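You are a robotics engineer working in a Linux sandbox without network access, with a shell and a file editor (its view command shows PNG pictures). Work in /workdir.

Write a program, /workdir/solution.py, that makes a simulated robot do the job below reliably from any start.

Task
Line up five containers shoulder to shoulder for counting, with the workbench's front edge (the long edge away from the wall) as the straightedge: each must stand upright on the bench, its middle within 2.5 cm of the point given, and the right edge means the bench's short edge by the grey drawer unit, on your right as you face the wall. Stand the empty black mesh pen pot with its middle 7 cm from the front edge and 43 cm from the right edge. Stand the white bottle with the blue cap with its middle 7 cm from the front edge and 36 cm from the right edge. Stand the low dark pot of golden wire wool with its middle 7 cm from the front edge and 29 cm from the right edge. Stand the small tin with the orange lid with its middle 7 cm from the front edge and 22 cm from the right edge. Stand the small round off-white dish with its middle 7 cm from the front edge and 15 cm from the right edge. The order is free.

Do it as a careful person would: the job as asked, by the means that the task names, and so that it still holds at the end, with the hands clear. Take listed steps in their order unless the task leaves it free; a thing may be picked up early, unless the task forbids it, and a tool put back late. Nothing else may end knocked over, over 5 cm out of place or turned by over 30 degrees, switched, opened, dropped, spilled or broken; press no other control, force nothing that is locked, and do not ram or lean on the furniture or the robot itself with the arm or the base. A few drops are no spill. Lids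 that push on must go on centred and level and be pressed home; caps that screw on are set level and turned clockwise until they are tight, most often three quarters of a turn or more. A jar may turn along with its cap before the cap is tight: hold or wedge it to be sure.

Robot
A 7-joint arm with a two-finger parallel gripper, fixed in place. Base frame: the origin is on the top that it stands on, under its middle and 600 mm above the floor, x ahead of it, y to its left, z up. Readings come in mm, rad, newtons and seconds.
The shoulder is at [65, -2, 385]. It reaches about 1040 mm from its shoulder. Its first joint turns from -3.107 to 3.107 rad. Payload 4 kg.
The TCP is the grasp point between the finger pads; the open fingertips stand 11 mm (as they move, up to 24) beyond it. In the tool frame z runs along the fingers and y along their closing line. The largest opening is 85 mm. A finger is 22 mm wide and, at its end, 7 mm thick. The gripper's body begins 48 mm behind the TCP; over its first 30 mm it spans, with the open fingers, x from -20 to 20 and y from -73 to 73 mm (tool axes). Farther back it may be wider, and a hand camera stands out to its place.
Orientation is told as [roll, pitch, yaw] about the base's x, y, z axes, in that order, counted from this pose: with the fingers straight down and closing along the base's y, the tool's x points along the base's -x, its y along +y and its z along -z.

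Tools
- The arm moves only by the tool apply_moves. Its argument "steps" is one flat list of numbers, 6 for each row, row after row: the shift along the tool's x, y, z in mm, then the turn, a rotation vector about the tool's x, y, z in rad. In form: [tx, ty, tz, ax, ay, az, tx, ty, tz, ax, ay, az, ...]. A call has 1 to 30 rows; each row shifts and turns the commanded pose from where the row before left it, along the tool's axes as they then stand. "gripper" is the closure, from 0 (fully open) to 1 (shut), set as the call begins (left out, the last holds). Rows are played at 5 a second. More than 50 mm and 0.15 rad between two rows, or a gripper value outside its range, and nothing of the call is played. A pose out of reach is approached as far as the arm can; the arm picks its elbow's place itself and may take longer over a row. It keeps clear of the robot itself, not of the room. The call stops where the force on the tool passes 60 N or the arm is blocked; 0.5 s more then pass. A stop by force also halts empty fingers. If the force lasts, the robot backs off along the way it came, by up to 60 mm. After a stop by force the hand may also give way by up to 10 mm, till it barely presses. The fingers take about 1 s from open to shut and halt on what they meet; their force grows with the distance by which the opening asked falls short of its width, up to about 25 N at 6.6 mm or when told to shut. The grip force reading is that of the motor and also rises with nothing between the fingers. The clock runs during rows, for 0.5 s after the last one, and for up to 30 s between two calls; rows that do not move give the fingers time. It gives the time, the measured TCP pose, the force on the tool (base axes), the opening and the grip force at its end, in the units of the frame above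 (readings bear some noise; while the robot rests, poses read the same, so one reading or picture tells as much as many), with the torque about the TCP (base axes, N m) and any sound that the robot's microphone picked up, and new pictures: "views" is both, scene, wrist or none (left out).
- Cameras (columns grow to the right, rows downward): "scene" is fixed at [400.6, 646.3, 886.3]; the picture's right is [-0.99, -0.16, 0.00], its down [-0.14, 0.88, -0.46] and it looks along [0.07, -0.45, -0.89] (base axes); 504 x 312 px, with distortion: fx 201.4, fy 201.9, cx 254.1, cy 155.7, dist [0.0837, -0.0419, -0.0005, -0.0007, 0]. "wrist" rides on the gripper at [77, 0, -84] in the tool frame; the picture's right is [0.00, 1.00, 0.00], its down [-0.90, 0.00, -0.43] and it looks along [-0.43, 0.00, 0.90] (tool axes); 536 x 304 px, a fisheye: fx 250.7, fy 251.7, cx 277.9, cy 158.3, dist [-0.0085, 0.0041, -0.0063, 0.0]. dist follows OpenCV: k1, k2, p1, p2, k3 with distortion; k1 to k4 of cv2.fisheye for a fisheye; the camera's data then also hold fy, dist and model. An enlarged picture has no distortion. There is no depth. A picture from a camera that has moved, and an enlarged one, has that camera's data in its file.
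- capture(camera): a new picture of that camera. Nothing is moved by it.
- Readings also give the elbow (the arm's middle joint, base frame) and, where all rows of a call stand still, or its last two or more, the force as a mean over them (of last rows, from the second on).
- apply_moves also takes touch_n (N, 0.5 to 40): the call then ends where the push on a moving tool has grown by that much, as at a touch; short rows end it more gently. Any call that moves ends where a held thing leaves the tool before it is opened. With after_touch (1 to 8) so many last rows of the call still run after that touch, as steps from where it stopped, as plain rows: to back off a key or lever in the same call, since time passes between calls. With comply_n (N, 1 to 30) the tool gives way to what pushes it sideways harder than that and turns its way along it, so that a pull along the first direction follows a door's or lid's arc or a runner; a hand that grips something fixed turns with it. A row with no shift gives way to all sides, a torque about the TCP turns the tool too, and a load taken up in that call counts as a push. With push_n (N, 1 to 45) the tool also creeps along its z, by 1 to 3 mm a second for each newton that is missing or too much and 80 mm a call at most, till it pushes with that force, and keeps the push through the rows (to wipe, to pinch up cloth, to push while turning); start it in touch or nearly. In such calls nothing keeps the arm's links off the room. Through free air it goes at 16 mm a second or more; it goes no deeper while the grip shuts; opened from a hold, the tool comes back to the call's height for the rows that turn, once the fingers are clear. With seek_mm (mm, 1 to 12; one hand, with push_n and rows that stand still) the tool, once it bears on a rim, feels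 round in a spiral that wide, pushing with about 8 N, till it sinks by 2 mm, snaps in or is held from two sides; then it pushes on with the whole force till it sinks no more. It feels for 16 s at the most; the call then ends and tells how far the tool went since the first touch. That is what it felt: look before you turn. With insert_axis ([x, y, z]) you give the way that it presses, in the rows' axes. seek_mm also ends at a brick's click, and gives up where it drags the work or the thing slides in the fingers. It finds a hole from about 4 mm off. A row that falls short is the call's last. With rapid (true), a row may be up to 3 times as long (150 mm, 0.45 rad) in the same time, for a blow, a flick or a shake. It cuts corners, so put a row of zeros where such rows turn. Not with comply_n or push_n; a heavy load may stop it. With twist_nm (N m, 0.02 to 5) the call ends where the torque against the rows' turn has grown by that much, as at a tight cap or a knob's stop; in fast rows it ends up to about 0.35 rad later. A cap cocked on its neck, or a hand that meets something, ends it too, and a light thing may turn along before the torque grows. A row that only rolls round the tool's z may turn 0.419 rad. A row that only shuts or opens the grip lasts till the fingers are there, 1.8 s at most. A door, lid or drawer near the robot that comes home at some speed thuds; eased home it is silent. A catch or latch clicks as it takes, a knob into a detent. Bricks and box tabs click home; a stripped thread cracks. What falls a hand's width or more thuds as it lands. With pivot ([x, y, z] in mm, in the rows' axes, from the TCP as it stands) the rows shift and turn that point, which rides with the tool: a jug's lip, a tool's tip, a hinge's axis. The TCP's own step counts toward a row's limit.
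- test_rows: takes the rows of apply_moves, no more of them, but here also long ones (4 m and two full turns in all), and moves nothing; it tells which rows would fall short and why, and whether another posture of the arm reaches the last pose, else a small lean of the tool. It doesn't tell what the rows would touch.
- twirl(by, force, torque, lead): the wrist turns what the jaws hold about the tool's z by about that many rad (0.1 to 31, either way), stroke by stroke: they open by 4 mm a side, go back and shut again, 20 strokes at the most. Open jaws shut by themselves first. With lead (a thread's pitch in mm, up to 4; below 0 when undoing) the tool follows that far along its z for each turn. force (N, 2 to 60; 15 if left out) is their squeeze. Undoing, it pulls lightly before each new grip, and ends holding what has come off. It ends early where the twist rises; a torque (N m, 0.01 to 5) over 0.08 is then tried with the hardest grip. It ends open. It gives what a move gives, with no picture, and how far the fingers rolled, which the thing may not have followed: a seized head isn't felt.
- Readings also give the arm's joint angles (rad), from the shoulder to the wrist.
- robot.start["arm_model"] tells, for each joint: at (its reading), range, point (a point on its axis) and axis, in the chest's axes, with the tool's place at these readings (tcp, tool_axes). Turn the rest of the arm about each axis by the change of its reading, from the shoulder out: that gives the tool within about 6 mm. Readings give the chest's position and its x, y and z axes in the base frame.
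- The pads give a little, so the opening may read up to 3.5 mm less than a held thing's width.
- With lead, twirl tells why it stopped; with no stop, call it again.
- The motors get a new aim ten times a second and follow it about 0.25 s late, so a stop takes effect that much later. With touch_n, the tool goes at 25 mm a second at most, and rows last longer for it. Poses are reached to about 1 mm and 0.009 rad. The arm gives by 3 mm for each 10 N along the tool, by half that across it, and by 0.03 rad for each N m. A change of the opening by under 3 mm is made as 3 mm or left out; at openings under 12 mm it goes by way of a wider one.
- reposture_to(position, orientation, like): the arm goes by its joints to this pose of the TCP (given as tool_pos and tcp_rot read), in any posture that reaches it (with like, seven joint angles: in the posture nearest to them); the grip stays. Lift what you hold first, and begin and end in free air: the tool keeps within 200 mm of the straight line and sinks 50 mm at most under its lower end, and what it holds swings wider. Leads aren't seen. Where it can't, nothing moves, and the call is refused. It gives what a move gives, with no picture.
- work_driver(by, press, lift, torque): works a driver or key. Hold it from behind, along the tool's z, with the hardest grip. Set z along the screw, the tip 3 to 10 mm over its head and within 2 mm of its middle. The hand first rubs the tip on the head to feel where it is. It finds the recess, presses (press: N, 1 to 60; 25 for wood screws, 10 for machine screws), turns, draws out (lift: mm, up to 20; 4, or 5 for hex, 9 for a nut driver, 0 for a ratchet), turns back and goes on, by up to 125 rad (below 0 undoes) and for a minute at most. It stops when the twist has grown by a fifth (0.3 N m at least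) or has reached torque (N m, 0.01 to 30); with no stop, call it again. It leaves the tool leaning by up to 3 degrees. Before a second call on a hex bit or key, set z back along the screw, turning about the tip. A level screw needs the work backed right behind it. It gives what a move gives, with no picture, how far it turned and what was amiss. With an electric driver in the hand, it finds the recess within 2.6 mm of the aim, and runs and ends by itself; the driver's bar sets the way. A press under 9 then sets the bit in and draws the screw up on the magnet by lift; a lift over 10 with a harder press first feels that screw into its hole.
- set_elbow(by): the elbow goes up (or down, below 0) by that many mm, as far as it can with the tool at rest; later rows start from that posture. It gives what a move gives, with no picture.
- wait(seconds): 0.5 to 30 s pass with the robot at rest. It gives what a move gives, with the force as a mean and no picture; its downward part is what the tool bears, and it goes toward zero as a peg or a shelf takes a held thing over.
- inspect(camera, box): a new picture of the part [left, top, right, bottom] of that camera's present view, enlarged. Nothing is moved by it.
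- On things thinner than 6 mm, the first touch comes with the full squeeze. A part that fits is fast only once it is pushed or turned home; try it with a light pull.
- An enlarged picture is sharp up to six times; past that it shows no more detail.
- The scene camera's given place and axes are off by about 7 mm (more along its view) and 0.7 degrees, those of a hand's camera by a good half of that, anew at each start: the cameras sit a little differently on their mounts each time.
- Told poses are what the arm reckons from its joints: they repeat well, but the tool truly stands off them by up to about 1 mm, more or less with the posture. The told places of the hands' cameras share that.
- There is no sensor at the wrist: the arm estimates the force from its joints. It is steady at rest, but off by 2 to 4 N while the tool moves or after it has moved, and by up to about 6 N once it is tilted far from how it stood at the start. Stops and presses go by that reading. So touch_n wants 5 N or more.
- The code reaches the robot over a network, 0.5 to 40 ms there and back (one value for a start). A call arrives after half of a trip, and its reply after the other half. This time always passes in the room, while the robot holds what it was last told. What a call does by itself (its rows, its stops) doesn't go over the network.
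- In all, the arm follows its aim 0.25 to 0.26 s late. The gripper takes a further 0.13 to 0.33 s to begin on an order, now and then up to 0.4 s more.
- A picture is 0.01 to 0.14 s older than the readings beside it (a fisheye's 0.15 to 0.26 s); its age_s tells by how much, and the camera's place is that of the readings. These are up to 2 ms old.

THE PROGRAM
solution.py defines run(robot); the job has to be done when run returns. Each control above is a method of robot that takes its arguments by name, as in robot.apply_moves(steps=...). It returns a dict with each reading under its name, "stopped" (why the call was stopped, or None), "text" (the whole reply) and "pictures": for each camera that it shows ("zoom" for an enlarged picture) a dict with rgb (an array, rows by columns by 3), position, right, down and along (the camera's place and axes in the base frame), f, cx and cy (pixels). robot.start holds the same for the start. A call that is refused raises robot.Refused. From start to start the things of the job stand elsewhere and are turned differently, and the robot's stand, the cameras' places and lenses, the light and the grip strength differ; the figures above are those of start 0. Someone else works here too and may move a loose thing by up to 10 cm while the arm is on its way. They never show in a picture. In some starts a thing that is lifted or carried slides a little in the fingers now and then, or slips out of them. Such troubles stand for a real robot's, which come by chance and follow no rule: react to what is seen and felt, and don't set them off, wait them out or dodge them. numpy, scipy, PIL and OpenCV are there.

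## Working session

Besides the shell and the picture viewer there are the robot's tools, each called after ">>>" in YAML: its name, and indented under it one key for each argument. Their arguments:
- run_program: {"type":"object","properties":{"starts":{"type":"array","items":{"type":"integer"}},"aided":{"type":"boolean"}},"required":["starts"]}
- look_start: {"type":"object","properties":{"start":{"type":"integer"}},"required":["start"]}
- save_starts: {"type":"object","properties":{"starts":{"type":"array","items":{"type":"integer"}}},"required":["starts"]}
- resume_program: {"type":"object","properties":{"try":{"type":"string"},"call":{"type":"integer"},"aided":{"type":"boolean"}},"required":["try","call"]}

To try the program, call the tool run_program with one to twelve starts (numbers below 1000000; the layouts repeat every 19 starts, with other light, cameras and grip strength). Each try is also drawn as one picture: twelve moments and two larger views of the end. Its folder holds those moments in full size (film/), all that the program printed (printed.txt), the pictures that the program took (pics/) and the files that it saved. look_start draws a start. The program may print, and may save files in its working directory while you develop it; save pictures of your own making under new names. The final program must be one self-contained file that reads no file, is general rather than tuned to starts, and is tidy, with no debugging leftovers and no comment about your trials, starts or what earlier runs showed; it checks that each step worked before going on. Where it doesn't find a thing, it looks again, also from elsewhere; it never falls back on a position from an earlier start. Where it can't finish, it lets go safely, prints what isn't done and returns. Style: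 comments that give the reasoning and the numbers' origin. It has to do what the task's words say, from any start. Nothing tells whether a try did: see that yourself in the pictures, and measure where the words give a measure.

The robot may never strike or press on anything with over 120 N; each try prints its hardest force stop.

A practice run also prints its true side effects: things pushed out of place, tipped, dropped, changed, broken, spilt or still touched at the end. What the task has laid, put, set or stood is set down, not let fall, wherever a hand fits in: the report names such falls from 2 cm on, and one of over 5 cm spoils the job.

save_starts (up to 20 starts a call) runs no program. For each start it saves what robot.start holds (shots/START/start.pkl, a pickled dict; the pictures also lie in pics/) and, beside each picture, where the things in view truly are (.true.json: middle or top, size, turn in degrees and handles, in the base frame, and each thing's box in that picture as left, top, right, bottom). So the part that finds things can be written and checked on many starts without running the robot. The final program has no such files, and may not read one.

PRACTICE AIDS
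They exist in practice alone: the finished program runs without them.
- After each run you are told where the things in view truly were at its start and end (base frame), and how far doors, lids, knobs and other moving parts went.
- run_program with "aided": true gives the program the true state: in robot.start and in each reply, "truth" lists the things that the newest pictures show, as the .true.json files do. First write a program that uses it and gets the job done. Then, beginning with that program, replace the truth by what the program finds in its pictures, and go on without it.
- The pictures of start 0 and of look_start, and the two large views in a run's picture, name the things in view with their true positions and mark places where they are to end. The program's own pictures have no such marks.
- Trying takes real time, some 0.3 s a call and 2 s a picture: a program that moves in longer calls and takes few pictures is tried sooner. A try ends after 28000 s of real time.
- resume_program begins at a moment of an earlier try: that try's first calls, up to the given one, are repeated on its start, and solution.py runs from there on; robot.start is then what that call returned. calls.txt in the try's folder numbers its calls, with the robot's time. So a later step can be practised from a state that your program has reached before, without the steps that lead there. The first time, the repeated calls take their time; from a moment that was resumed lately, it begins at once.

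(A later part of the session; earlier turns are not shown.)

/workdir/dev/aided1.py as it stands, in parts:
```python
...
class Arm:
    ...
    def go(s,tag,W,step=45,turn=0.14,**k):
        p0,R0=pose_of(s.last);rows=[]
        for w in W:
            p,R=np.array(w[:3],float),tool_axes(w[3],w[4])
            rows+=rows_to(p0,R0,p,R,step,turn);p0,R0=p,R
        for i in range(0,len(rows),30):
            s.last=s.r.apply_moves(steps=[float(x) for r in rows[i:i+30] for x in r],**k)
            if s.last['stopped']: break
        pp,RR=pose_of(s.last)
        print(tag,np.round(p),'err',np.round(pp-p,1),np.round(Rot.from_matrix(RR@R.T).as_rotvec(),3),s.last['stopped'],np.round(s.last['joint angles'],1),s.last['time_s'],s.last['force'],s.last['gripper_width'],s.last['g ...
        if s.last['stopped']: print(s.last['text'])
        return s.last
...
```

View /workdir/pics/z.png

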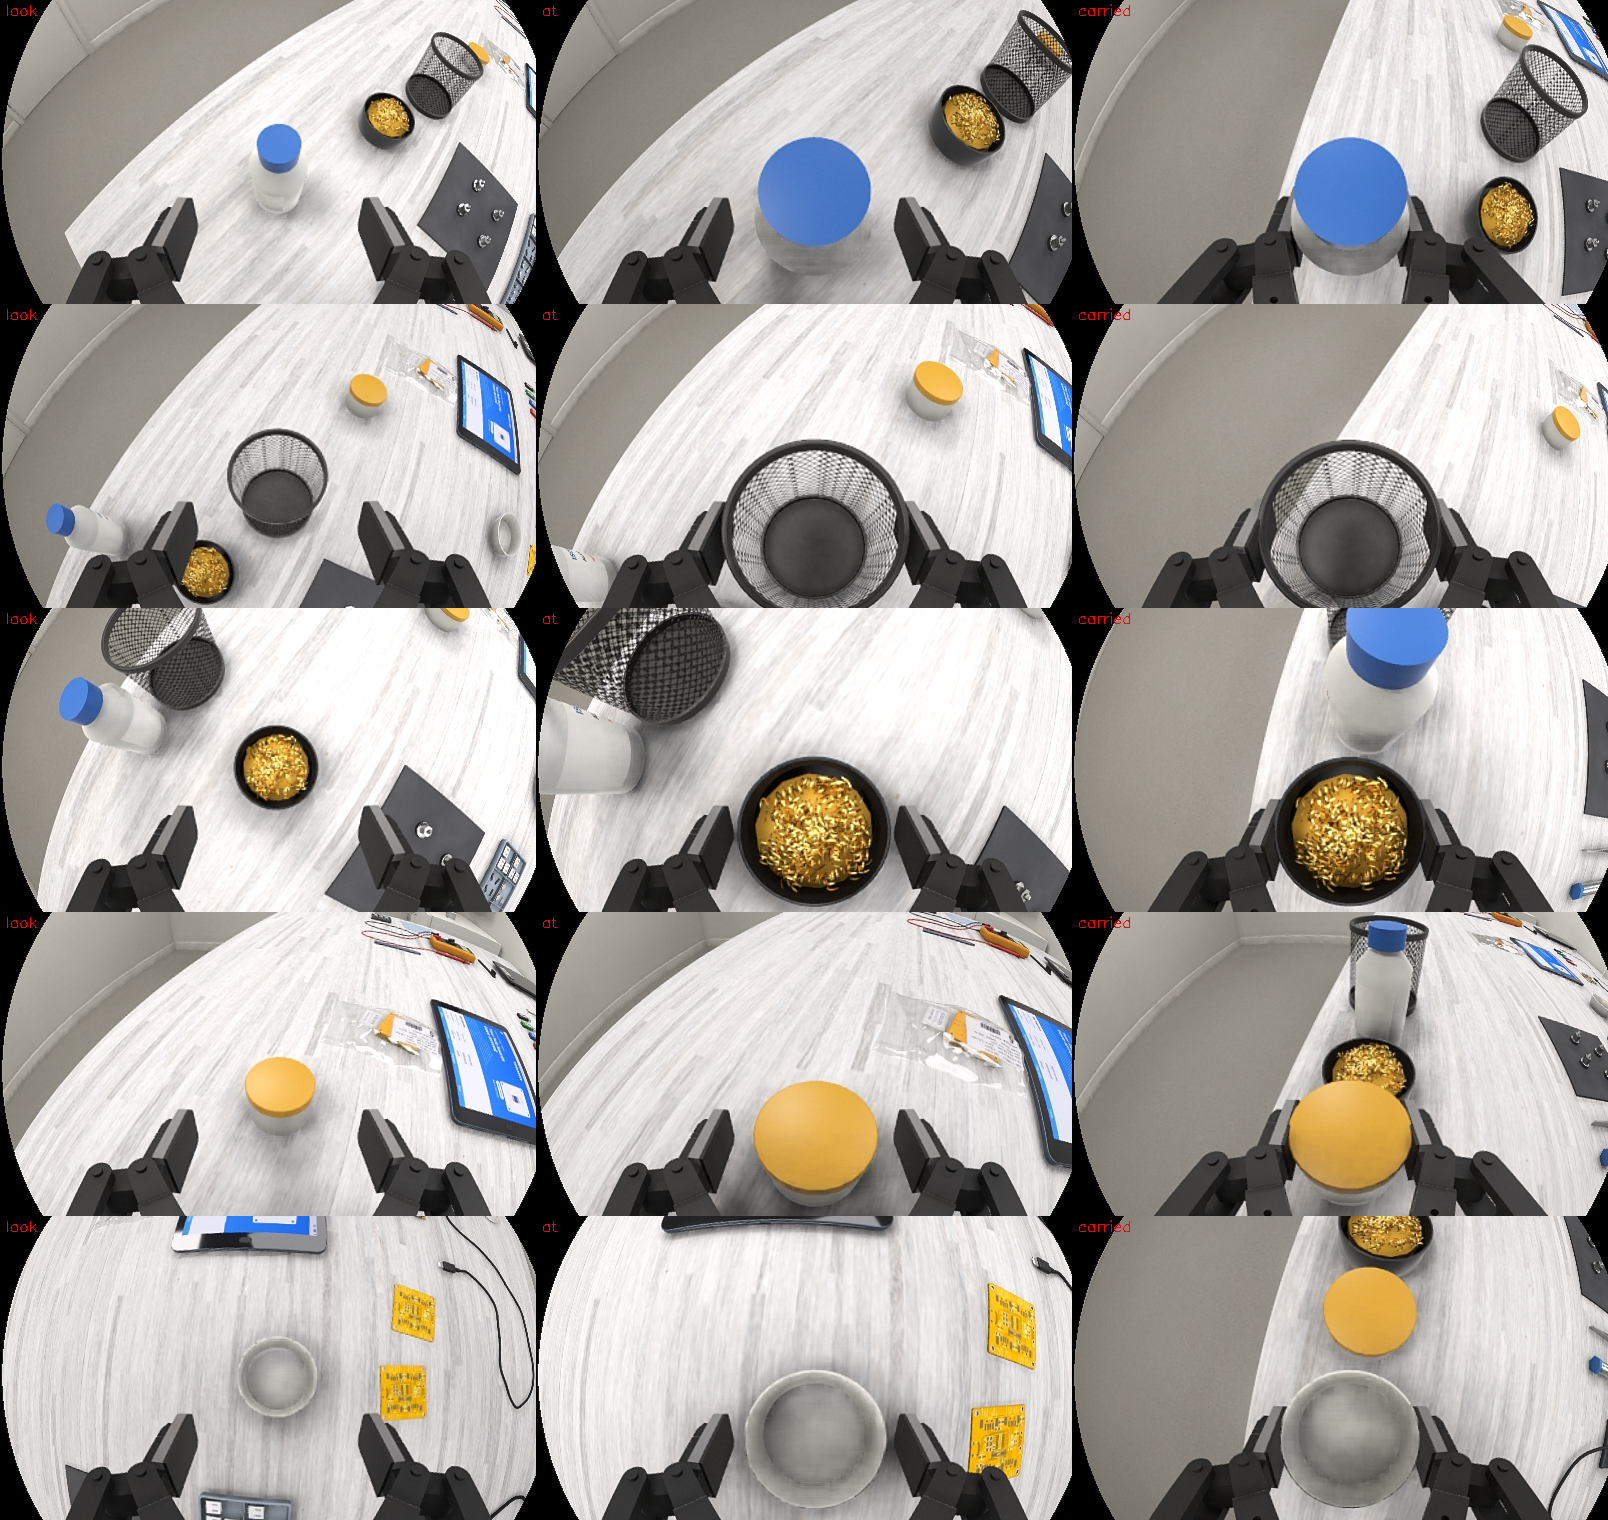

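```bash
cd /workdir; python3 - <<'EOF'
s=open('dev/aided1.py').read()
s=s.replace("BZ=160.\n","BZ=160.\n_p=print\n_f=open('dbg.txt','w')\ndef print(*a):\n    _p(*a,file=_f,flush=True)\n    if str(a[0]).startswith(('MOVED','LOST')): _p(*a)\n")
s=s.replace(",[k for k in s.last if k not in s.r.start])",")")
open('dev/aided1.py','w').write(s);open('solution.py','w').write(s)
EOF
```

```text
(no output)
```

>>> run_program:
  starts: [1,2,3,6,7,10,11,13,14,15,17,18]
  aided: true

```text
start 1: the program ran to its end; ended at 126 s after 117 calls; force stops 0; side effects: alcohol tipped; picture: runs/006_start1/film.png
truly, at the start (base frame, mm): pen pot middle [820.0, 390.0, 209.0], turned 180.0 degrees; workbench middle [1100.0, 70.0, -220.0], turned 180.0 degrees; alcohol bottle middle [352.0, 324.0, 215.0], turned 158.0 degrees; tip cleaner pot middle [650.0, 370.0, 175.0], turned 180.0 degrees; sealed tin of flux middle [856.0, 200.0, 179.0], turned 104.0 degrees; alcohol dish middle [869.0, 65.0, 173.0], turned -180.0 degrees; lid middle [352.0, 324.0, 266.0], turned 158.0 degrees; iron cord middle [329.0, 101.0, 166.0]
truly, at the end (base frame, mm): pen pot middle [681.0, 500.0, 209.0], turned -178.0 degrees; workbench middle [1100.0, 70.0, -220.0], turned 180.0 degrees; alcohol bottle middle [281.0, 354.0, 183.0], turned -112.0 degrees; tip cleaner pot middle [540.0, 500.0, 175.0], turned 159.0 degrees; sealed tin of flux middle [471.0, 501.0, 179.0], turned 101.0 degrees; alcohol dish middle [401.0, 501.0, 173.0], turned -173.0 degrees; brass wool middle [540.0, 500.0, 178.0], turned 159.0 degrees; tube of solder wire middle [495.0, 192.0, 169.0], turned -90.0 degrees; magnetic post middle [632.0, 220.0, 173.0], turned 180.0 degrees; lid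 middle [234.0, 373.0, 183.0], turned -112.0 degrees; magnetic post middle [680.0, 212.0, 173.0], turned 180.0 degrees; steel holder plate middle [650.0, 190.0, 162.0], turned 180.0 degrees; soldering iron middle [415.0, 115.0, 194.0], turned -90.0 degrees; magnetic post middle [668.0, 160.0, 173.0], turned 180.0 degrees; iron rest middle [415.0, 105.0, 182.0], turned -90.0 degrees; iron cord middle [329.0, 101.0, 166.0]
truly, parts that move: tweezers leaf turns from 0 (shut) to 4 (open) degrees: -0 at the start, -0 to -0 on the way, -0 at the end; fan rotor turns from 0 (shut) to 360 (open) degrees: -0 at the start, -0 to -0 on the way, -0 at the end; tablet home key slides from 0 (shut) to 1 (open) mm: -0 at the start, -0 to -0 on the way, -0 at the end
LOST

start 2: the program ran to its end; ended at 133 s after 123 calls; force stops 0; side effects: none; picture: runs/006_start2/film.png
truly, at the start (base frame, mm): pen pot middle [789.0, 436.0, 209.0], turned 92.0 degrees; workbench middle [1100.0, 120.0, -220.0], turned 180.0 degrees; alcohol bottle middle [338.0, 445.0, 215.0], turned 166.0 degrees; tip cleaner pot middle [650.0, 420.0, 175.0], turned 180.0 degrees; sealed tin of flux middle [830.0, 328.0, 179.0], turned -5.0 degrees; alcohol dish middle [837.0, 98.0, 173.0], turned 179.0 degrees; heat dial middle [363.0, -120.0, 204.0], turned to -60.0 degrees (shut -60.0, open 60.0); station power switch middle [420.0, -123.0, 184.0], turned to -12.0 degrees (shut -12.0, open 12.0); soldering iron middle [415.0, 165.0, 194.0], turned -90.0 degrees; iron rest middle [415.0, 155.0, 182.0], turned -90.0 degrees; fan rotor middle [640.0, -129.0, 264.0], turned to -0.0 degrees (shut 0.0, open 360.0); soldering station middle [385.0, -190.0, 204.0], turned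 180.0 degrees; iron cord middle [329.0, 151.0, 166.0]; fume fan middle [640.0, -135.0, 246.0], turned 180.0 degrees; parts tray middle [640.0, 80.0, 166.0], turned 180.0 degrees; tube of solder wire middle [495.0, 242.0, 169.0], turned -90.0 degrees
truly, at the end (base frame, mm): pen pot middle [683.0, 550.0, 209.0], turned 91.0 degrees; workbench middle [1100.0, 120.0, -220.0], turned 180.0 degrees; alcohol bottle middle [609.0, 549.0, 215.0], turned 126.0 degrees; tip cleaner pot middle [541.0, 550.0, 175.0], turned 156.0 degrees; sealed tin of flux middle [470.0, 550.0, 179.0], turned -16.0 degrees; alcohol dish middle [399.0, 550.0, 173.0], turned -176.0 degrees; lid middle [609.0, 549.0, 266.0], turned 126.0 degrees; brass wool middle [541.0, 550.0, 178.0], turned 156.0 degrees; tube of solder wire middle [495.0, 242.0, 169.0], turned -90.0 degrees; tweezers leaf middle [536.0, 254.0, 165.0], turned to -0.0 degrees (shut 0.0, open 4.0); magnetic post middle [632.0, 270.0, 173.0], turned 180.0 degrees; magnetic post middle [680.0, 262.0, 173.0], turned 180.0 degrees; steel holder plate middle [650.0, 240.0, 162.0], turned 180.0 degrees; magnetic post middle [620.0, 217.0, 173.0], turned 180.0 degrees; soldering iron middle [415.0, 165.0, 194.0], turned -90.0 degrees; magnetic post middle [668.0, 210.0, 173.0], turned 180.0 degrees
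truly, parts that move: heat dial turns from -60 (shut) to 60 (open) degrees: -60 at the start, -60 to -60 on the way, -60 at the end; station power switch turns from -12 (shut) to 12 (open) degrees: -12 at the start, -12 to -12 on the way, -12 at the end; fan rotor turns from 0 (shut) to 360 (open) degrees: -0 at the start, -0 to -0 on the way, -0 at the end; tweezers leaf turns from 0 (shut) to 4 (open) degrees: -0 at the start, -0 to -0 on the way, -0 at the end; tablet home key slides from 0 (shut) to 1 (open) mm: -0 at the start, -0 to -0 on the way, -0 at the end

start 3: the program ran to its end; ended at 134 s after 123 calls; force stops 0; side effects: none; picture: runs/006_start3/film.png
truly, at the start (base frame, mm): pen pot middle [876.0, 425.0, 209.0], turned 97.0 degrees; workbench middle [1100.0, 120.0, -220.0], turned 180.0 degrees; alcohol bottle middle [534.0, 495.0, 215.0], turned -178.0 degrees; tip cleaner pot middle [650.0, 420.0, 175.0], turned 180.0 degrees; sealed tin of flux middle [813.0, 237.0, 179.0], turned 10.0 degrees; alcohol dish middle [986.0, 267.0, 173.0], turned 89.0 degrees; heat dial middle [363.0, -120.0, 204.0], turned to -60.0 degrees (shut -60.0, open 60.0); station power switch middle [420.0, -123.0, 184.0], turned to -12.0 degrees (shut -12.0, open 12.0); soldering station middle [385.0, -190.0, 204.0], turned 180.0 degrees; fan rotor middle [640.0, -129.0, 264.0], turned to -0.0 degrees (shut 0.0, open 360.0); fume fan middle [640.0, -135.0, 246.0], turned 180.0 degrees; soldering station plug middle [480.0, -388.0, 330.0], turned 180.0 degrees; iron rest middle [415.0, 155.0, 182.0], turned -90.0 degrees; soldering iron middle [415.0, 165.0, 194.0], turned -90.0 degrees; iron cord middle [329.0, 151.0, 166.0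]; soldering station cord middle [457.0, -338.0, 197.0]
truly, at the end (base frame, mm): pen pot middle [682.0, 550.0, 209.0], turned 96.0 degrees; workbench middle [1100.0, 120.0, -220.0], turned 180.0 degrees; alcohol bottle middle [608.0, 551.0, 215.0], turned 154.0 degrees; tip cleaner pot middle [540.0, 551.0, 175.0], turned 157.0 degrees; sealed tin of flux middle [470.0, 551.0, 179.0], turned 4.0 degrees; alcohol dish middle [400.0, 550.0, 173.0], turned 85.0 degrees; lid middle [608.0, 551.0, 266.0], turned 154.0 degrees; brass wool middle [540.0, 551.0, 178.0], turned 157.0 degrees; tube of solder wire middle [495.0, 242.0, 169.0], turned -90.0 degrees; tweezers leaf middle [536.0, 254.0, 165.0], turned to -0.0 degrees (shut 0.0, open 4.0); magnetic post middle [632.0, 270.0, 173.0], turned 180.0 degrees; magnetic post middle [680.0, 262.0, 173.0], turned 180.0 degrees; steel holder plate middle [650.0, 240.0, 162.0], turned 180.0 degrees; soldering iron middle [415.0, 165.0, 194.0], turned -90.0 degrees; magnetic post middle [668.0, 210.0, 173.0], turned 180.0 degrees; iron rest middle [415.0, 155.0, 182.0], turned -90.0 degrees
truly, parts that move: heat dial turns from -60 (shut) to 60 (open) degrees: -60 at the start, -60 to -60 on the way, -60 at the end; station power switch turns from -12 (shut) to 12 (open) degrees: -12 at the start, -12 to -12 on the way, -12 at the end; fan rotor turns from 0 (shut) to 360 (open) degrees: -0 at the start, -0 to -0 on the way, -0 at the end; tweezers leaf turns from 0 (shut) to 4 (open) degrees: -0 at the start, -0 to -0 on the way, -0 at the end; tablet home key slides from 0 (shut) to 1 (open) mm: -0 at the start, -0 to -0 on the way, -0 at the end

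start 6: the program ran to its end; ended at 132 s after 123 calls; force stops 0; side effects: none; picture: runs/006_start6/film.png
truly, at the start (base frame, mm): pen pot middle [877.0, 478.0, 209.0], turned -87.0 degrees; workbench middle [1100.0, 170.0, -220.0], turned 180.0 degrees; alcohol bottle middle [577.0, 515.0, 215.0], turned 97.0 degrees; tip cleaner pot middle [650.0, 470.0, 175.0], turned 180.0 degrees; sealed tin of flux middle [820.0, 350.0, 179.0], turned 180.0 degrees; alcohol dish middle [882.0, 125.0, 173.0], turned -73.0 degrees; fan rotor middle [640.0, -79.0, 264.0], turned to -0.0 degrees (shut 0.0, open 360.0); heat dial middle [363.0, -70.0, 204.0], turned to -60.0 degrees (shut -60.0, open 60.0); station power switch middle [420.0, -73.0, 184.0], turned to -12.0 degrees (shut -12.0, open 12.0); soldering iron middle [415.0, 215.0, 194.0], turned -90.0 degrees; iron rest middle [415.0, 205.0, 182.0], turned -90.0 degrees; soldering station middle [385.0, -140.0, 204.0], turned 180.0 degrees; fume fan middle [640.0, -85.0, 246.0], turned 180.0 degrees; iron cord middle [329.0, 201.0, 166.0]; parts tray middle [640.0, 130.0, 166.0], turned 180.0 degrees; tube of solder wire middle [495.0, 292.0, 169.0], turned -90.0 degrees
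truly, at the end (base frame, mm): pen pot middle [678.0, 600.0, 209.0], turned -90.0 degrees; workbench middle [1100.0, 170.0, -220.0], turned 180.0 degrees; alcohol bottle middle [608.0, 601.0, 215.0], turned 69.0 degrees; tip cleaner pot middle [541.0, 600.0, 175.0], turned 153.0 degrees; sealed tin of flux middle [471.0, 601.0, 179.0], turned 167.0 degrees; alcohol dish middle [401.0, 601.0, 173.0], turned -70.0 degrees; lid middle [608.0, 601.0, 266.0], turned 69.0 degrees; brass wool middle [541.0, 601.0, 178.0], turned 153.0 degrees; tube of solder wire middle [495.0, 292.0, 169.0], turned -90.0 degrees; tweezers leaf middle [536.0, 304.0, 165.0], turned to -0.0 degrees (shut 0.0, open 4.0); tweezers middle [541.0, 295.0, 165.0], turned -90.0 degrees; magnetic post middle [680.0, 312.0, 173.0], turned 180.0 degrees; steel holder plate middle [650.0, 290.0, 162.0], turned 180.0 degrees; soldering iron middle [415.0, 215.0, 194.0], turned -90.0 degrees; iron rest middle [415.0, 205.0, 182.0], turned -90.0 degrees; iron cord middle [329.0, 201.0, 166.0]
truly, parts that move: fan rotor turns from 0 (shut) to 360 (open) degrees: -0 at the start, -0 to -0 on the way, -0 at the end; heat dial turns from -60 (shut) to 60 (open) degrees: -60 at the start, -60 to -60 on the way, -60 at the end; station power switch turns from -12 (shut) to 12 (open) degrees: -12 at the start, -12 to -12 on the way, -12 at the end; tweezers leaf turns from 0 (shut) to 4 (open) degrees: -0 at the start, -0 to -0 on the way, -0 at the end; fan switch turns from -12 (shut) to 12 (open) degrees: -12 at the start, -12 to -12 on the way, -12 at the end; tablet home key slides from 0 (shut) to 1 (open) mm: -0 at the start, -0 to -0 on the way, -0 at the end

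start 7: the program ran to its end; ended at 129 s after 117 calls; force stops 0; side effects: none; picture: runs/006_start7/film.png
truly, at the start (base frame, mm): pen pot middle [926.0, -355.0, 209.0], turned -47.0 degrees; workbench middle [863.0, -693.0, -220.0], turned 135.0 degrees; alcohol bottle middle [660.0, 103.0, 215.0], turned -57.0 degrees; tip cleaner pot middle [757.0, -163.0, 175.0], turned 135.0 degrees; sealed tin of flux middle [722.0, -350.0, 179.0], turned 138.0 degrees; alcohol dish middle [753.0, -530.0, 173.0], turned -136.0 degrees; soldering iron middle [410.0, -177.0, 194.0], turned -135.0 degrees; lid middle [660.0, 103.0, 266.0], turned -57.0 degrees; iron cord middle [339.0, -126.0, 166.0]; iron rest middle [403.0, -184.0, 182.0], turned -135.0 degrees; tube of solder wire middle [521.0, -179.0, 169.0], turned -135.0 degrees; tweezers leaf middle [558.0, -199.0, 165.0], turned to -0.0 degrees (shut 0.0, open 4.0); tweezers middle [556.0, -209.0, 165.0], turned -135.0 degrees; magnetic post middle [592.0, -285.0, 173.0], turned 135.0 degrees
truly, at the end (base frame, mm): pen pot middle [871.0, -92.0, 209.0], turned -40.0 degrees; workbench middle [863.0, -693.0, -220.0], turned 135.0 degrees; alcohol bottle middle [818.0, -39.0, 215.0], turned -97.0 degrees; tip cleaner pot middle [771.0, 8.0, 175.0], turned 116.0 degrees; sealed tin of flux middle [668.0, -51.0, 179.0], turned 98.0 degrees; alcohol dish middle [672.0, 106.0, 173.0], turned -135.0 degrees; lid middle [818.0, -39.0, 266.0], turned -97.0 degrees; brass wool middle [771.0, 7.0, 178.0], turned 116.0 degrees; tube of solder wire middle [521.0, -179.0, 169.0], turned -135.0 degrees; magnetic post middle [638.0, -256.0, 173.0], turned 135.0 degrees; magnetic post middle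 [666.0, -295.0, 173.0], turned 135.0 degrees; steel holder plate middle [629.0, -290.0, 162.0], turned 135.0 degrees; magnetic post middle [592.0, -285.0, 173.0], turned 135.0 degrees; soldering iron middle [410.0, -177.0, 194.0], turned -135.0 degrees; magnetic post middle [621.0, -324.0, 173.0], turned 135.0 degrees; iron rest middle [403.0, -184.0, 182.0], turned -135.0 degrees
truly, parts that move: tweezers leaf turns from 0 (shut) to 4 (open) degrees: -0 at the start, -0 to -0 on the way, -0 at the end; tablet home key slides from 0 (shut) to 1 (open) mm: -0 at the start, -0 to -0 on the way, -0 at the end
LOST

start 10: the program ran to its end; ended at 125 s after 123 calls; force stops 0; side effects: none; picture: runs/006_start10/film.png
truly, at the start (base frame, mm): pen pot middle [900.0, 394.0, 209.0], turned 179.0 degrees; workbench middle [1100.0, 70.0, -220.0], turned 180.0 degrees; alcohol bottle middle [471.0, 551.0, 215.0], turned 95.0 degrees; tip cleaner pot middle [650.0, 370.0, 175.0], turned -180.0 degrees; sealed tin of flux middle [787.0, 259.0, 179.0], turned 177.0 degrees; alcohol dish middle [821.0, 123.0, 173.0], turned 17.0 degrees; soldering iron middle [415.0, 115.0, 194.0], turned -90.0 degrees; tube of solder wire middle [495.0, 192.0, 169.0], turned -90.0 degrees; tweezers leaf middle [536.0, 204.0, 165.0], turned to -0.0 degrees (shut 0.0, open 4.0); tweezers middle [541.0, 195.0, 165.0], turned -90.0 degrees; iron rest middle [415.0, 105.0, 182.0], turned -90.0 degrees; magnetic post middle [620.0, 167.0, 173.0], turned 180.0 degrees; magnetic post middle [632.0, 220.0, 173.0], turned 180.0 degrees; magnetic post middle [668.0, 160.0, 173.0], turned 180.0 degrees; steel holder plate middle [650.0, 190.0, 162.0], turned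 180.0 degrees; magnetic post middle [680.0, 212.0, 173.0], turned 180.0 degrees
truly, at the end (base frame, mm): pen pot middle [680.0, 499.0, 209.0], turned -177.0 degrees; workbench middle [1100.0, 70.0, -220.0], turned 180.0 degrees; alcohol bottle middle [609.0, 500.0, 215.0], turned 56.0 degrees; tip cleaner pot middle [541.0, 500.0, 175.0], turned 159.0 degrees; sealed tin of flux middle [471.0, 500.0, 179.0], turned 169.0 degrees; alcohol dish middle [401.0, 500.0, 173.0], turned 19.0 degrees; lid middle [609.0, 500.0, 266.0], turned 56.0 degrees; brass wool middle [541.0, 500.0, 178.0], turned 159.0 degrees; tube of solder wire middle [495.0, 192.0, 169.0], turned -90.0 degrees; tweezers leaf middle [536.0, 204.0, 165.0], turned to -0.0 degrees (shut 0.0, open 4.0); tweezers middle [541.0, 195.0, 165.0], turned -90.0 degrees; magnetic post middle [632.0, 220.0, 173.0], turned 180.0 degrees; magnetic post middle [680.0, 212.0, 173.0], turned 180.0 degrees; steel holder plate middle [650.0, 190.0, 162.0], turned 180.0 degrees; magnetic post middle [620.0, 167.0, 173.0], turned 180.0 degrees; soldering iron middle [415.0, 115.0, 194.0], turned -90.0 degrees
truly, parts that move: tweezers leaf turns from 0 (shut) to 4 (open) degrees: -0 at the start, -0 to -0 on the way, -0 at the end; fan rotor turns from 0 (shut) to 360 (open) degrees: -0 at the start, -0 to -0 on the way, -0 at the end; tablet home key slides from 0 (shut) to 1 (open) mm: -0 at the start, -0 to -0 on the way, -0 at the end

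start 11: the program ran to its end; ended at 119 s after 111 calls; force stops 0; side effects: alcohol dish was let fall 3 cm into its place; picture: runs/006_start11/film.png
truly, at the start (base frame, mm): pen pot middle [813.0, 339.0, 209.0], turned -86.0 degrees; workbench middle [1100.0, 70.0, -220.0], turned 180.0 degrees; alcohol bottle middle [525.0, 535.0, 215.0], turned -4.0 degrees; tip cleaner pot middle [650.0, 370.0, 175.0], turned 180.0 degrees; sealed tin of flux middle [902.0, 242.0, 179.0], turned 68.0 degrees; alcohol dish middle [863.0, -48.0, 173.0], turned 1.0 degrees; lid middle [525.0, 535.0, 266.0], turned -4.0 degrees; soldering iron middle [415.0, 115.0, 194.0], turned -90.0 degrees; iron cord middle [329.0, 101.0, 166.0]; tube of solder wire middle [495.0, 192.0, 169.0], turned -90.0 degrees; iron rest middle [415.0, 105.0, 182.0], turned -90.0 degrees; tweezers leaf middle [536.0, 204.0, 165.0], turned to -0.0 degrees (shut 0.0, open 4.0); tweezers middle [541.0, 195.0, 165.0], turned -90.0 degrees
truly, at the end (base frame, mm): pen pot middle [679.0, 502.0, 209.0], turned -80.0 degrees; workbench middle [1100.0, 70.0, -220.0], turned 180.0 degrees; alcohol bottle middle [607.0, 503.0, 215.0], turned -33.0 degrees; tip cleaner pot middle [540.0, 501.0, 175.0], turned 164.0 degrees; sealed tin of flux middle [761.0, 289.0, 179.0], turned 63.0 degrees; alcohol dish middle [806.0, 2.0, 173.0], turned -4.0 degrees; lid middle [607.0, 503.0, 266.0], turned -33.0 degrees; brass wool middle [540.0, 501.0, 178.0], turned 163.0 degrees; tube of solder wire middle [495.0, 192.0, 169.0], turned -90.0 degrees; magnetic post middle [632.0, 220.0, 173.0], turned 180.0 degrees; magnetic post middle [680.0, 212.0, 173.0], turned 180.0 degrees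; steel holder plate middle [650.0, 190.0, 162.0], turned 180.0 degrees; magnetic post middle [620.0, 167.0, 173.0], turned 180.0 degrees; magnetic post middle [668.0, 160.0, 173.0], turned 180.0 degrees; iron rest middle [415.0, 105.0, 182.0], turned -90.0 degrees; iron cord middle [329.0, 101.0, 166.0]
truly, parts that move: tweezers leaf turns from 0 (shut) to 4 (open) degrees: -0 at the start, -0 to -0 on the way, -0 at the end; fan rotor turns from 0 (shut) to 360 (open) degrees: -0 at the start, -0 to -0 on the way, -0 at the end; tablet home key slides from 0 (shut) to 1 (open) mm: -0 at the start, -0 to -0 on the way, -0 at the end; fan switch turns from -12 (shut) to 12 (open) degrees: -12 at the start, -12 to -12 on the way, -12 at the end
LOST
LOST

start 13: the program ran to its end; ended at 127 s after 123 calls; force stops 0; side effects: none; picture: runs/006_start13/film.png
truly, at the start (base frame, mm): pen pot middle [821.0, 450.0, 209.0], turned -88.0 degrees; workbench middle [1150.0, 120.0, -220.0], turned 180.0 degrees; alcohol bottle middle [501.0, 591.0, 215.0], turned -98.0 degrees; tip cleaner pot middle [700.0, 420.0, 175.0], turned 180.0 degrees; sealed tin of flux middle [992.0, 318.0, 179.0], turned -9.0 degrees; alcohol dish middle [827.0, 257.0, 173.0], turned 176.0 degrees; soldering iron middle [465.0, 165.0, 194.0], turned -90.0 degrees; iron rest middle [465.0, 155.0, 182.0], turned -90.0 degrees; iron cord middle [379.0, 151.0, 166.0]; tube of solder wire middle [545.0, 242.0, 169.0], turned -90.0 degrees; tweezers leaf middle [586.0, 254.0, 165.0], turned to -0.0 degrees (shut 0.0, open 4.0); tweezers middle [591.0, 245.0, 165.0], turned -90.0 degrees; magnetic post middle [670.0, 217.0, 173.0], turned 180.0 degrees;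 magnetic post middle [682.0, 270.0, 173.0], turned 180.0 degrees; steel holder plate middle [700.0, 240.0, 162.0], turned 180.0 degrees; magnetic post middle [718.0, 210.0, 173.0], turned 180.0 degrees
truly, at the end (base frame, mm): pen pot middle [731.0, 549.0, 209.0], turned -89.0 degrees; workbench middle [1150.0, 120.0, -220.0], turned 180.0 degrees; alcohol bottle middle [658.0, 551.0, 215.0], turned -133.0 degrees; tip cleaner pot middle [591.0, 551.0, 175.0], turned 158.0 degrees; sealed tin of flux middle [520.0, 550.0, 179.0], turned -16.0 degrees; alcohol dish middle [452.0, 549.0, 173.0], turned 168.0 degrees; lid middle [658.0, 551.0, 266.0], turned -133.0 degrees; brass wool middle [591.0, 551.0, 178.0], turned 158.0 degrees; tube of solder wire middle [545.0, 242.0, 169.0], turned -90.0 degrees; tweezers leaf middle [586.0, 254.0, 165.0], turned to -0.0 degrees (shut 0.0, open 4.0); magnetic post middle [682.0, 270.0, 173.0], turned 180.0 degrees; magnetic post middle [730.0, 262.0, 173.0], turned 180.0 degrees; steel holder plate middle [700.0, 240.0, 162.0], turned 180.0 degrees; magnetic post middle [670.0, 217.0, 173.0], turned 180.0 degrees; soldering iron middle [465.0, 165.0, 194.0], turned -90.0 degrees; magnetic post middle [718.0, 210.0, 173.0], turned 180.0 degrees
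truly, parts that move: tweezers leaf turns from 0 (shut) to 4 (open) degrees: -0 at the start, -0 to -0 on the way, -0 at the end; heat dial turns from -60 (shut) to 60 (open) degrees: -60 at the start, -60 to -60 on the way, -60 at the end; station power switch turns from -12 (shut) to 12 (open) degrees: -12 at the start, -12 to -12 on the way, -12 at the end; fan rotor turns from 0 (shut) to 360 (open) degrees: -0 at the start, -0 to -0 on the way, -0 at the end; tablet home key slides from 0 (shut) to 1 (open) mm: -0 at the start, -0 to -0 on the way, -0 at the end

start 14: the program ran to its end; ended at 131 s after 123 calls; force stops 0; side effects: none; picture: runs/006_start14/film.png
truly, at the start (base frame, mm): pen pot middle [803.0, 414.0, 209.0], turned 176.0 degrees; workbench middle [1100.0, 120.0, -220.0], turned 180.0 degrees; alcohol bottle middle [533.0, 452.0, 215.0], turned 84.0 degrees; tip cleaner pot middle [650.0, 420.0, 175.0], turned 180.0 degrees; sealed tin of flux middle [887.0, 346.0, 179.0], turned -1.0 degrees; alcohol dish middle [904.0, 257.0, 173.0], turned -19.0 degrees; soldering iron middle [415.0, 165.0, 194.0], turned -90.0 degrees; iron rest middle [415.0, 155.0, 182.0], turned -90.0 degrees; iron cord middle [329.0, 151.0, 166.0]; heat dial middle [363.0, -120.0, 204.0], turned to -60.0 degrees (shut -60.0, open 60.0); station power switch middle [420.0, -123.0, 184.0], turned to -12.0 degrees (shut -12.0, open 12.0); soldering station middle [385.0, -190.0, 204.0], turned 180.0 degrees; tube of solder wire middle [495.0, 242.0, 169.0], turned -90.0 degrees; fan rotor middle [640.0, -129.0, 264.0], turned to -0.0 degrees (shut 0.0, open 360.0); tweezers leaf middle [536.0, 254.0, 165.0], turned to -0.0 degrees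 (shut 0.0, open 4.0); tweezers middle [541.0, 245.0, 165.0], turned -90.0 degrees
truly, at the end (base frame, mm): pen pot middle [682.0, 548.0, 209.0], turned 175.0 degrees; workbench middle [1100.0, 120.0, -220.0], turned 180.0 degrees; alcohol bottle middle [610.0, 547.0, 215.0], turned 56.0 degrees; tip cleaner pot middle [541.0, 550.0, 175.0], turned 156.0 degrees; sealed tin of flux middle [471.0, 550.0, 179.0], turned -13.0 degrees; alcohol dish middle [401.0, 550.0, 173.0], turned -25.0 degrees; lid middle [610.0, 547.0, 266.0], turned 56.0 degrees; brass wool middle [541.0, 550.0, 178.0], turned 156.0 degrees; tube of solder wire middle [495.0, 242.0, 169.0], turned -90.0 degrees; magnetic post middle [632.0, 270.0, 173.0], turned 180.0 degrees; magnetic post middle [680.0, 262.0, 173.0], turned 180.0 degrees; steel holder plate middle [650.0, 240.0, 162.0], turned 180.0 degrees; soldering iron middle [415.0, 165.0, 194.0], turned -90.0 degrees; magnetic post middle [668.0, 210.0, 173.0], turned 180.0 degrees; iron rest middle [415.0, 155.0, 182.0], turned -90.0 degrees; iron cord middle [329.0, 151.0, 166.0]
truly, parts that move: heat dial turns from -60 (shut) to 60 (open) degrees: -60 at the start, -60 to -60 on the way, -60 at the end; station power switch turns from -12 (shut) to 12 (open) degrees: -12 at the start, -12 to -12 on the way, -12 at the end; fan rotor turns from 0 (shut) to 360 (open) degrees: -0 at the start, -0 to -0 on the way, -0 at the end; tweezers leaf turns from 0 (shut) to 4 (open) degrees: -0 at the start, -0 to -0 on the way, -0 at the end; tablet home key slides from 0 (shut) to 1 (open) mm: -0 at the start, -0 to -0 on the way, -0 at the end

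start 15: the program ran to its end; ended at 133 s after 123 calls; force stops 0; side effects: none; picture: runs/006_start15/film.png
truly, at the start (base frame, mm): pen pot middle [819.0, 349.0, 209.0], turned -95.0 degrees; workbench middle [1150.0, 70.0, -220.0], turned 180.0 degrees; alcohol bottle middle [435.0, 450.0, 215.0], turned 98.0 degrees; tip cleaner pot middle [700.0, 370.0, 175.0], turned 180.0 degrees; sealed tin of flux middle [1002.0, 185.0, 179.0], turned -85.0 degrees; alcohol dish middle [899.0, 45.0, 173.0], turned 168.0 degrees; heat dial middle [413.0, -170.0, 204.0], turned to -60.0 degrees (shut -60.0, open 60.0); station power switch middle [470.0, -173.0, 184.0], turned to -12.0 degrees (shut -12.0, open 12.0); soldering station middle [435.0, -240.0, 204.0], turned 180.0 degrees; fan rotor middle [690.0, -179.0, 264.0], turned to -0.0 degrees (shut 0.0, open 360.0); iron rest middle [465.0, 105.0, 182.0], turned -90.0 degrees; soldering iron middle [465.0, 115.0, 194.0], turned -90.0 degrees; iron cord middle [379.0, 101.0, 166.0]; fume fan middle [690.0, -185.0, 246.0], turned 180.0 degrees; soldering station plug middle [530.0, -438.0, 330.0], turned 180.0 degrees; parts tray middle [690.0, 30.0, 166.0], turned 180.0 degrees
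truly, at the end (base frame, mm): pen pot middle [730.0, 500.0, 209.0], turned -91.0 degrees; workbench middle [1150.0, 70.0, -220.0], turned 180.0 degrees; alcohol bottle middle [655.0, 505.0, 215.0], turned 69.0 degrees; tip cleaner pot middle [589.0, 501.0, 175.0], turned 162.0 degrees; sealed tin of flux middle [521.0, 501.0, 179.0], turned -85.0 degrees; alcohol dish middle [451.0, 501.0, 173.0], turned 177.0 degrees; lid middle [655.0, 505.0, 266.0], turned 69.0 degrees; brass wool middle [589.0, 501.0, 178.0], turned 162.0 degrees; tube of solder wire middle [545.0, 192.0, 169.0], turned -90.0 degrees; tweezers leaf middle [586.0, 204.0, 165.0], turned to -0.0 degrees (shut 0.0, open 4.0); tweezers middle [591.0, 195.0, 165.0], turned -90.0 degrees; magnetic post middle [682.0, 220.0, 173.0], turned 180.0 degrees; magnetic post middle [730.0, 212.0, 173.0], turned 180.0 degrees; steel holder plate middle [700.0, 190.0, 162.0], turned 180.0 degrees; magnetic post middle [670.0, 167.0, 173.0], turned 180.0 degrees; soldering iron middle [465.0, 115.0, 194.0], turned -90.0 degrees
truly, parts that move: heat dial turns from -60 (shut) to 60 (open) degrees: -60 at the start, -60 to -60 on the way, -60 at the end; station power switch turns from -12 (shut) to 12 (open) degrees: -12 at the start, -12 to -12 on the way, -12 at the end; fan rotor turns from 0 (shut) to 360 (open) degrees: -0 at the start, -0 to -0 on the way, -0 at the end; tweezers leaf turns from 0 (shut) to 4 (open) degrees: -0 at the start, -0 to -0 on the way, -0 at the end; fan switch turns from -12 (shut) to 12 (open) degrees: -12 at the start, -12 to -12 on the way, -12 at the end; tablet home key slides from 0 (shut) to 1 (open) mm: -0 at the start, -0 to -0 on the way, -0 at the end

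start 17: the program ran to its end; ended at 139 s after 123 calls; force stops 0; side effects: none; picture: runs/006_start17/film.png
truly, at the start (base frame, mm): pen pot middle [820.0, 440.0, 209.0], turned 180.0 degrees; workbench middle [1100.0, 120.0, -220.0], turned 180.0 degrees; alcohol bottle middle [565.0, 458.0, 215.0], turned 68.0 degrees; tip cleaner pot middle [650.0, 420.0, 175.0], turned 180.0 degrees; sealed tin of flux middle [861.0, 65.0, 179.0], turned 19.0 degrees; alcohol dish middle [953.0, 240.0, 173.0], turned -90.0 degrees; soldering iron middle [415.0, 165.0, 194.0], turned -90.0 degrees; iron cord middle [329.0, 151.0, 166.0]; iron rest middle [415.0, 155.0, 182.0], turned -90.0 degrees; tube of solder wire middle [495.0, 242.0, 169.0], turned -90.0 degrees; lid middle [565.0, 458.0, 266.0], turned 68.0 degrees; tweezers leaf middle [536.0, 254.0, 165.0], turned to -0.0 degrees (shut 0.0, open 4.0); tweezers middle [541.0, 245.0, 165.0], turned -90.0 degrees; magnetic post middle [632.0, 270.0, 173.0], turned 180.0 degrees; magnetic post middle [620.0, 217.0, 173.0], turned 180.0 degrees; brass wool middle [650.0, 420.0, 178.0], turned 180.0 degrees
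truly, at the end (base frame, mm): pen pot middle [680.0, 551.0, 209.0], turned 179.0 degrees; workbench middle [1100.0, 120.0, -220.0], turned 180.0 degrees; alcohol bottle middle [608.0, 550.0, 215.0], turned 42.0 degrees; tip cleaner pot middle [541.0, 551.0, 175.0], turned 156.0 degrees; sealed tin of flux middle [470.0, 550.0, 179.0], turned 26.0 degrees; alcohol dish middle [400.0, 551.0, 173.0], turned -93.0 degrees; lid middle [608.0, 550.0, 266.0], turned 42.0 degrees; brass wool middle [541.0, 551.0, 178.0], turned 156.0 degrees; tube of solder wire middle [495.0, 242.0, 169.0], turned -90.0 degrees; magnetic post middle [632.0, 270.0, 173.0], turned 180.0 degrees; magnetic post middle [680.0, 262.0, 173.0], turned 180.0 degrees; steel holder plate middle [650.0, 240.0, 162.0], turned 180.0 degrees; magnetic post middle [668.0, 210.0, 173.0], turned 180.0 degrees; iron cord middle [329.0, 151.0, 166.0]
truly, parts that move: tweezers leaf turns from 0 (shut) to 4 (open) degrees: -0 at the start, -0 to -0 on the way, -0 at the end; fan rotor turns from 0 (shut) to 360 (open) degrees: -0 at the start, -0 to -0 on the way, -0 at the end; heat dial turns from -60 (shut) to 60 (open) degrees: -60 at the start, -60 to -60 on the way, -60 at the end; station power switch turns from -12 (shut) to 12 (open) degrees: -12 at the start, -12 to -12 on the way, -12 at the end; tablet home key slides from 0 (shut) to 1 (open) mm: -0 at the start, -0 to -0 on the way, -0 at the end; fan switch turns from -12 (shut) to 12 (open) degrees: -12 at the start, -12 to -12 on the way, -12 at the end

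start 18: the program ran to its end; ended at 132 s after 117 calls; force stops 0; side effects: none; picture: runs/006_start18/film.png
truly, at the start (base frame, mm): pen pot middle [850.0, 395.0, 209.0], turned -10.0 degrees; workbench middle [1100.0, 120.0, -220.0], turned 180.0 degrees; alcohol bottle middle [351.0, 429.0, 215.0], turned 179.0 degrees; tip cleaner pot middle [650.0, 420.0, 175.0], turned 180.0 degrees; sealed tin of flux middle [903.0, 282.0, 179.0], turned -3.0 degrees; alcohol dish middle [916.0, 6.0, 173.0], turned -176.0 degrees; fan rotor middle [640.0, -129.0, 264.0], turned to -0.0 degrees (shut 0.0, open 360.0); station power switch middle [420.0, -123.0, 184.0], turned to -12.0 degrees (shut -12.0, open 12.0); heat dial middle [363.0, -120.0, 204.0], turned to -60.0 degrees (shut -60.0, open 60.0); fume fan middle [640.0, -135.0, 246.0], turned 180.0 degrees; soldering station middle [385.0, -190.0, 204.0], turned 180.0 degrees; soldering station plug middle [480.0, -388.0, 330.0], turned 180.0 degrees; parts tray middle [640.0, 80.0, 166.0], turned 180.0 degrees; soldering station cord middle [457.0, -338.0, 197.0]; iron rest middle [415.0, 155.0, 182.0], turned -90.0 degrees; usb-a socket middle [708.0, 51.0, 167.0], turned -90.0 degrees
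truly, at the end (base frame, mm): pen pot middle [681.0, 551.0, 209.0], turned -9.0 degrees; workbench middle [1100.0, 120.0, -220.0], turned 180.0 degrees; alcohol bottle middle [608.0, 552.0, 215.0], turned 144.0 degrees; tip cleaner pot middle [539.0, 551.0, 175.0], turned 157.0 degrees; sealed tin of flux middle [470.0, 551.0, 179.0], turned -10.0 degrees; alcohol dish middle [949.0, 91.0, 173.0], turned -176.0 degrees; lid middle [608.0, 552.0, 266.0], turned 144.0 degrees; brass wool middle [539.0, 551.0, 178.0], turned 157.0 degrees; tube of solder wire middle [495.0, 242.0, 169.0], turned -90.0 degrees; tweezers leaf middle [536.0, 254.0, 165.0], turned to -0.0 degrees (shut 0.0, open 4.0); tweezers middle [541.0, 245.0, 165.0], turned -90.0 degrees; magnetic post middle [632.0, 270.0, 173.0], turned 180.0 degrees; magnetic post middle [680.0, 262.0, 173.0], turned 180.0 degrees; steel holder plate middle [650.0, 240.0, 162.0], turned 180.0 degrees; soldering iron middle [415.0, 165.0, 194.0], turned -90.0 degrees; iron rest middle [415.0, 155.0, 182.0], turned -90.0 degrees
truly, parts that move: fan rotor turns from 0 (shut) to 360 (open) degrees: -0 at the start, -0 to -0 on the way, -0 at the end; station power switch turns from -12 (shut) to 12 (open) degrees: -12 at the start, -12 to -12 on the way, -12 at the end; heat dial turns from -60 (shut) to 60 (open) degrees: -60 at the start, -60 to -60 on the way, -60 at the end; tweezers leaf turns from 0 (shut) to 4 (open) degrees: -0 at the start, -0 to -0 on the way, -0 at the end; tablet home key slides from 0 (shut) to 1 (open) mm: -0 at the start, -0 to -0 on the way, -0 at the end
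MOVED LATE
LOST
```

```bash
cd /workdir/runs; for s in 1 7 11; do echo "== $s"; grep -vE "^(force|torque|gripper_|joint|elbow|chest|tcp_rot|tool_pos|time_s|stopped in)" 006_start$s/dbg.txt | grep -B7 -A2 LOST | cut -c1-330 | sed -E 's/\[ ?-?0\.[0-9 ]+ +-?0\.[0-9 ]+ +-?0\.[0-9 ]+\]//'; done; echo; grep -B5 -A2 "MOVED LATE" 006_start18/dbg.txt | cut -c1-200; echo; grep -hE "carried" 006_start*/dbg.txt | grep -vE "\] [01] \[" ; grep -h "^sound" 006*/dbg.txt
```

```text
== 1
    at alcohol bottle [352.0, 324.0, 215.0] 0 [160.0, 270.0]
grip 1 0.0 22.2 23.1 [-2.2, -4.2, 0.1]
    gripped alcohol bottle [352.0, 324.0, 215.0] 0 [160.0, 270.0]
lift [352. 324. 255.] err [-25.9 -29.   88.8]  None [-0.8 -0.2 -1.3  2.5  1.1 -0.4 -1. ] 23.8 [-2.2, -4.2, 0.1] 0.0 23.0
    lifted alcohol bottle [352.0, 324.0, 215.0] 0 [160.0, 270.0]
carry [610. 500. 255.] err [-0.2  1.1  1. ]  None [ 0.7  0.9 -0.4  1.4 -1.5 -0.8  1.2] 30.6 [-4.5, -2.3, 1.7] 0.0 22.3
    carried alcohol bottle [352.0, 324.0, 215.0] 0 [160.0, 270.0]
LOST
grip 0 85.1 0.1 32.5 [-4.3, -2.3, 1.6]
up [610. 501. 360.] err  [0.001 0.004 0.002] None [ 0.7  0.8 -0.5  1.3 -1.8 -0.9  1.5] 33.6 [-1.9, -0.8, 2.1] 85.1 0.1
== 7
    at sealed tin of flux [722.0, -350.0, 179.0] 0 [160.0, 198.0]
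grip 1 53.3 41.1 92.0 [1.0, 0.6, 3.5]
    gripped sealed tin of flux [722.0, -350.0, 179.0] 0 [160.0, 198.0]
lift [ 722. -350.  223.] err [-0.2 -1.   0.1]  None [-0.2  0.9  0.6  1.2 -0.8  0.6  0.6] 93.9 [0.8, 1.3, -0.1] 53.6 41.6
    lifted sealed tin of flux [722.0, -352.0, 208.0] 2 [188.0, 228.0]
carry [722.  57. 223.] err [ -57.9 -181.5   -0.8]  stopped in row 9: the held thing left the tool; the commanded pose is now the measured one [ 0.4  0.8  0.8  1.7 -0.8  0.4  0.2] 96.3 [1.2, 2.3, 1.0] 14.3 1.0
    carried sealed tin of flux [695.0, -208.0, 179.0] 0 [160.0, 198.0]
LOST
grip 0 85.2 0.1 98.3 [1.3, 2.4, 0.9]
up [ 663. -125.  360.] err [ 0.  -0.1  1. ]  None [ 0.5  0.6  1.1  1.6 -0.6  0.8  0. ] 99.6 [2.9, 0.3, 0.2] 85.2 0.0
== 11
    at sealed tin of flux [902.0, 242.0, 179.0] 0 [160.0, 198.0]
grip 1 53.6 22.4 90.1 [1.3, -2.6, -0.8]
    gripped sealed tin of flux [902.0, 243.0, 179.0] 0 [160.0, 198.0]
lift [902. 242. 223.] err [ 0.3 -0.6 -1.8]  None [ 0.4  1.3  0.6  0.5 -0.7  0.9  0.2] 92.5 [1.9, -1.2, -1.1] 53.6 22.4
    lifted sealed tin of flux [903.0, 243.0, 213.0] 0 [193.0, 232.0]
carry [470. 500. 223.] err [ 245.2 -198.1   -0.6]  stopped in row 7: the held thing left the tool; the commanded pose is now the measured one [ 0.8  0.9  0.6  1.4 -0.8  0.5  0.3] 94.6 [1.1, -3.0, -0.1] 4.0 1.5
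    carried sealed tin of flux [761.0, 289.0, 179.0] 0 [160.0, 198.0]
LOST
grip 0 84.7 0.0 96.8 [0.7, -2.4, 0.2]
up [715. 302. 360.] err  [-0.     0.     0.001] None [ 0.9  0.8  0.8  1.2 -0.6  0.8  0.1] 98.2 [1.8, -2.9, -0.8] 84.7 0.1
--
    at alcohol dish [863.0, -48.0, 173.0] 0 [160.0, 185.0]
grip 1 64.8 23.0 108.4 [1.4, -3.2, 0.5]
    gripped alcohol dish [863.0, -48.0, 173.0] 0 [160.0, 185.0]
lift [863. -48. 218.] err  [-0.003 -0.     0.001] None [ 0.2  1.1  0.7  1.  -0.8  0.8  0.4] 109.6 [0.5, -3.4, -2.2] 64.8 22.8
    lifted alcohol dish [864.0, -48.0, 207.0] 0 [194.0, 220.0]
carry [400. 500. 218.] err [ 3.710e+02 -4.632e+02  4.000e-01]  stopped in row 5: the held thing left the tool; the commanded pose is now the measured one [ 0.4  0.9  0.6  1.4 -0.9  0.5  0.6] 111.4 [1.6, -2.6, 0.8] 17.3 0.7
    carried alcohol dish [806.0, 2.0, 173.0] 0 [160.0, 185.0]
LOST
grip 0 85.1 0.0 113.4 [2.0, -1.5, -1.0]
up [771.  37. 360.] err  [-0.002  0.003 -0.   ] None [ 0.3  0.7  0.7  1.2 -0.7  0.9  0.6] 115.0 [0.3, -1.9, -0.6] 85.1 0.0

joints allow a turn about the tool's z of: [3.316, -2.793]
chest position: [0.1, -0.0, 384.9]
chest axes: [[1.0, 0.0, 0.0], [0.0, 1.0, 0.0], [0.0, 0.0, 1.0]]
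stopped in row 10: the force on the tool changed by as much as was asked; the commanded pose now lies on the row's line, as far along as the tool got
    at alcohol dish [947.0, 90.0, 174.0] 3 [159.0, 189.0]
MOVED LATE
grip 1 0.0 22.8 119.2 [-0.9, 0.1, 1.0]
    gripped alcohol dish [949.0, 91.0, 173.0] 0 [160.0, 185.0]

    carried sealed tin of flux [471.0, 550.0, 206.0] 2 [186.0, 227.0]
    carried alcohol dish [674.0, 106.0, 207.0] 2 [192.0, 221.0]
```

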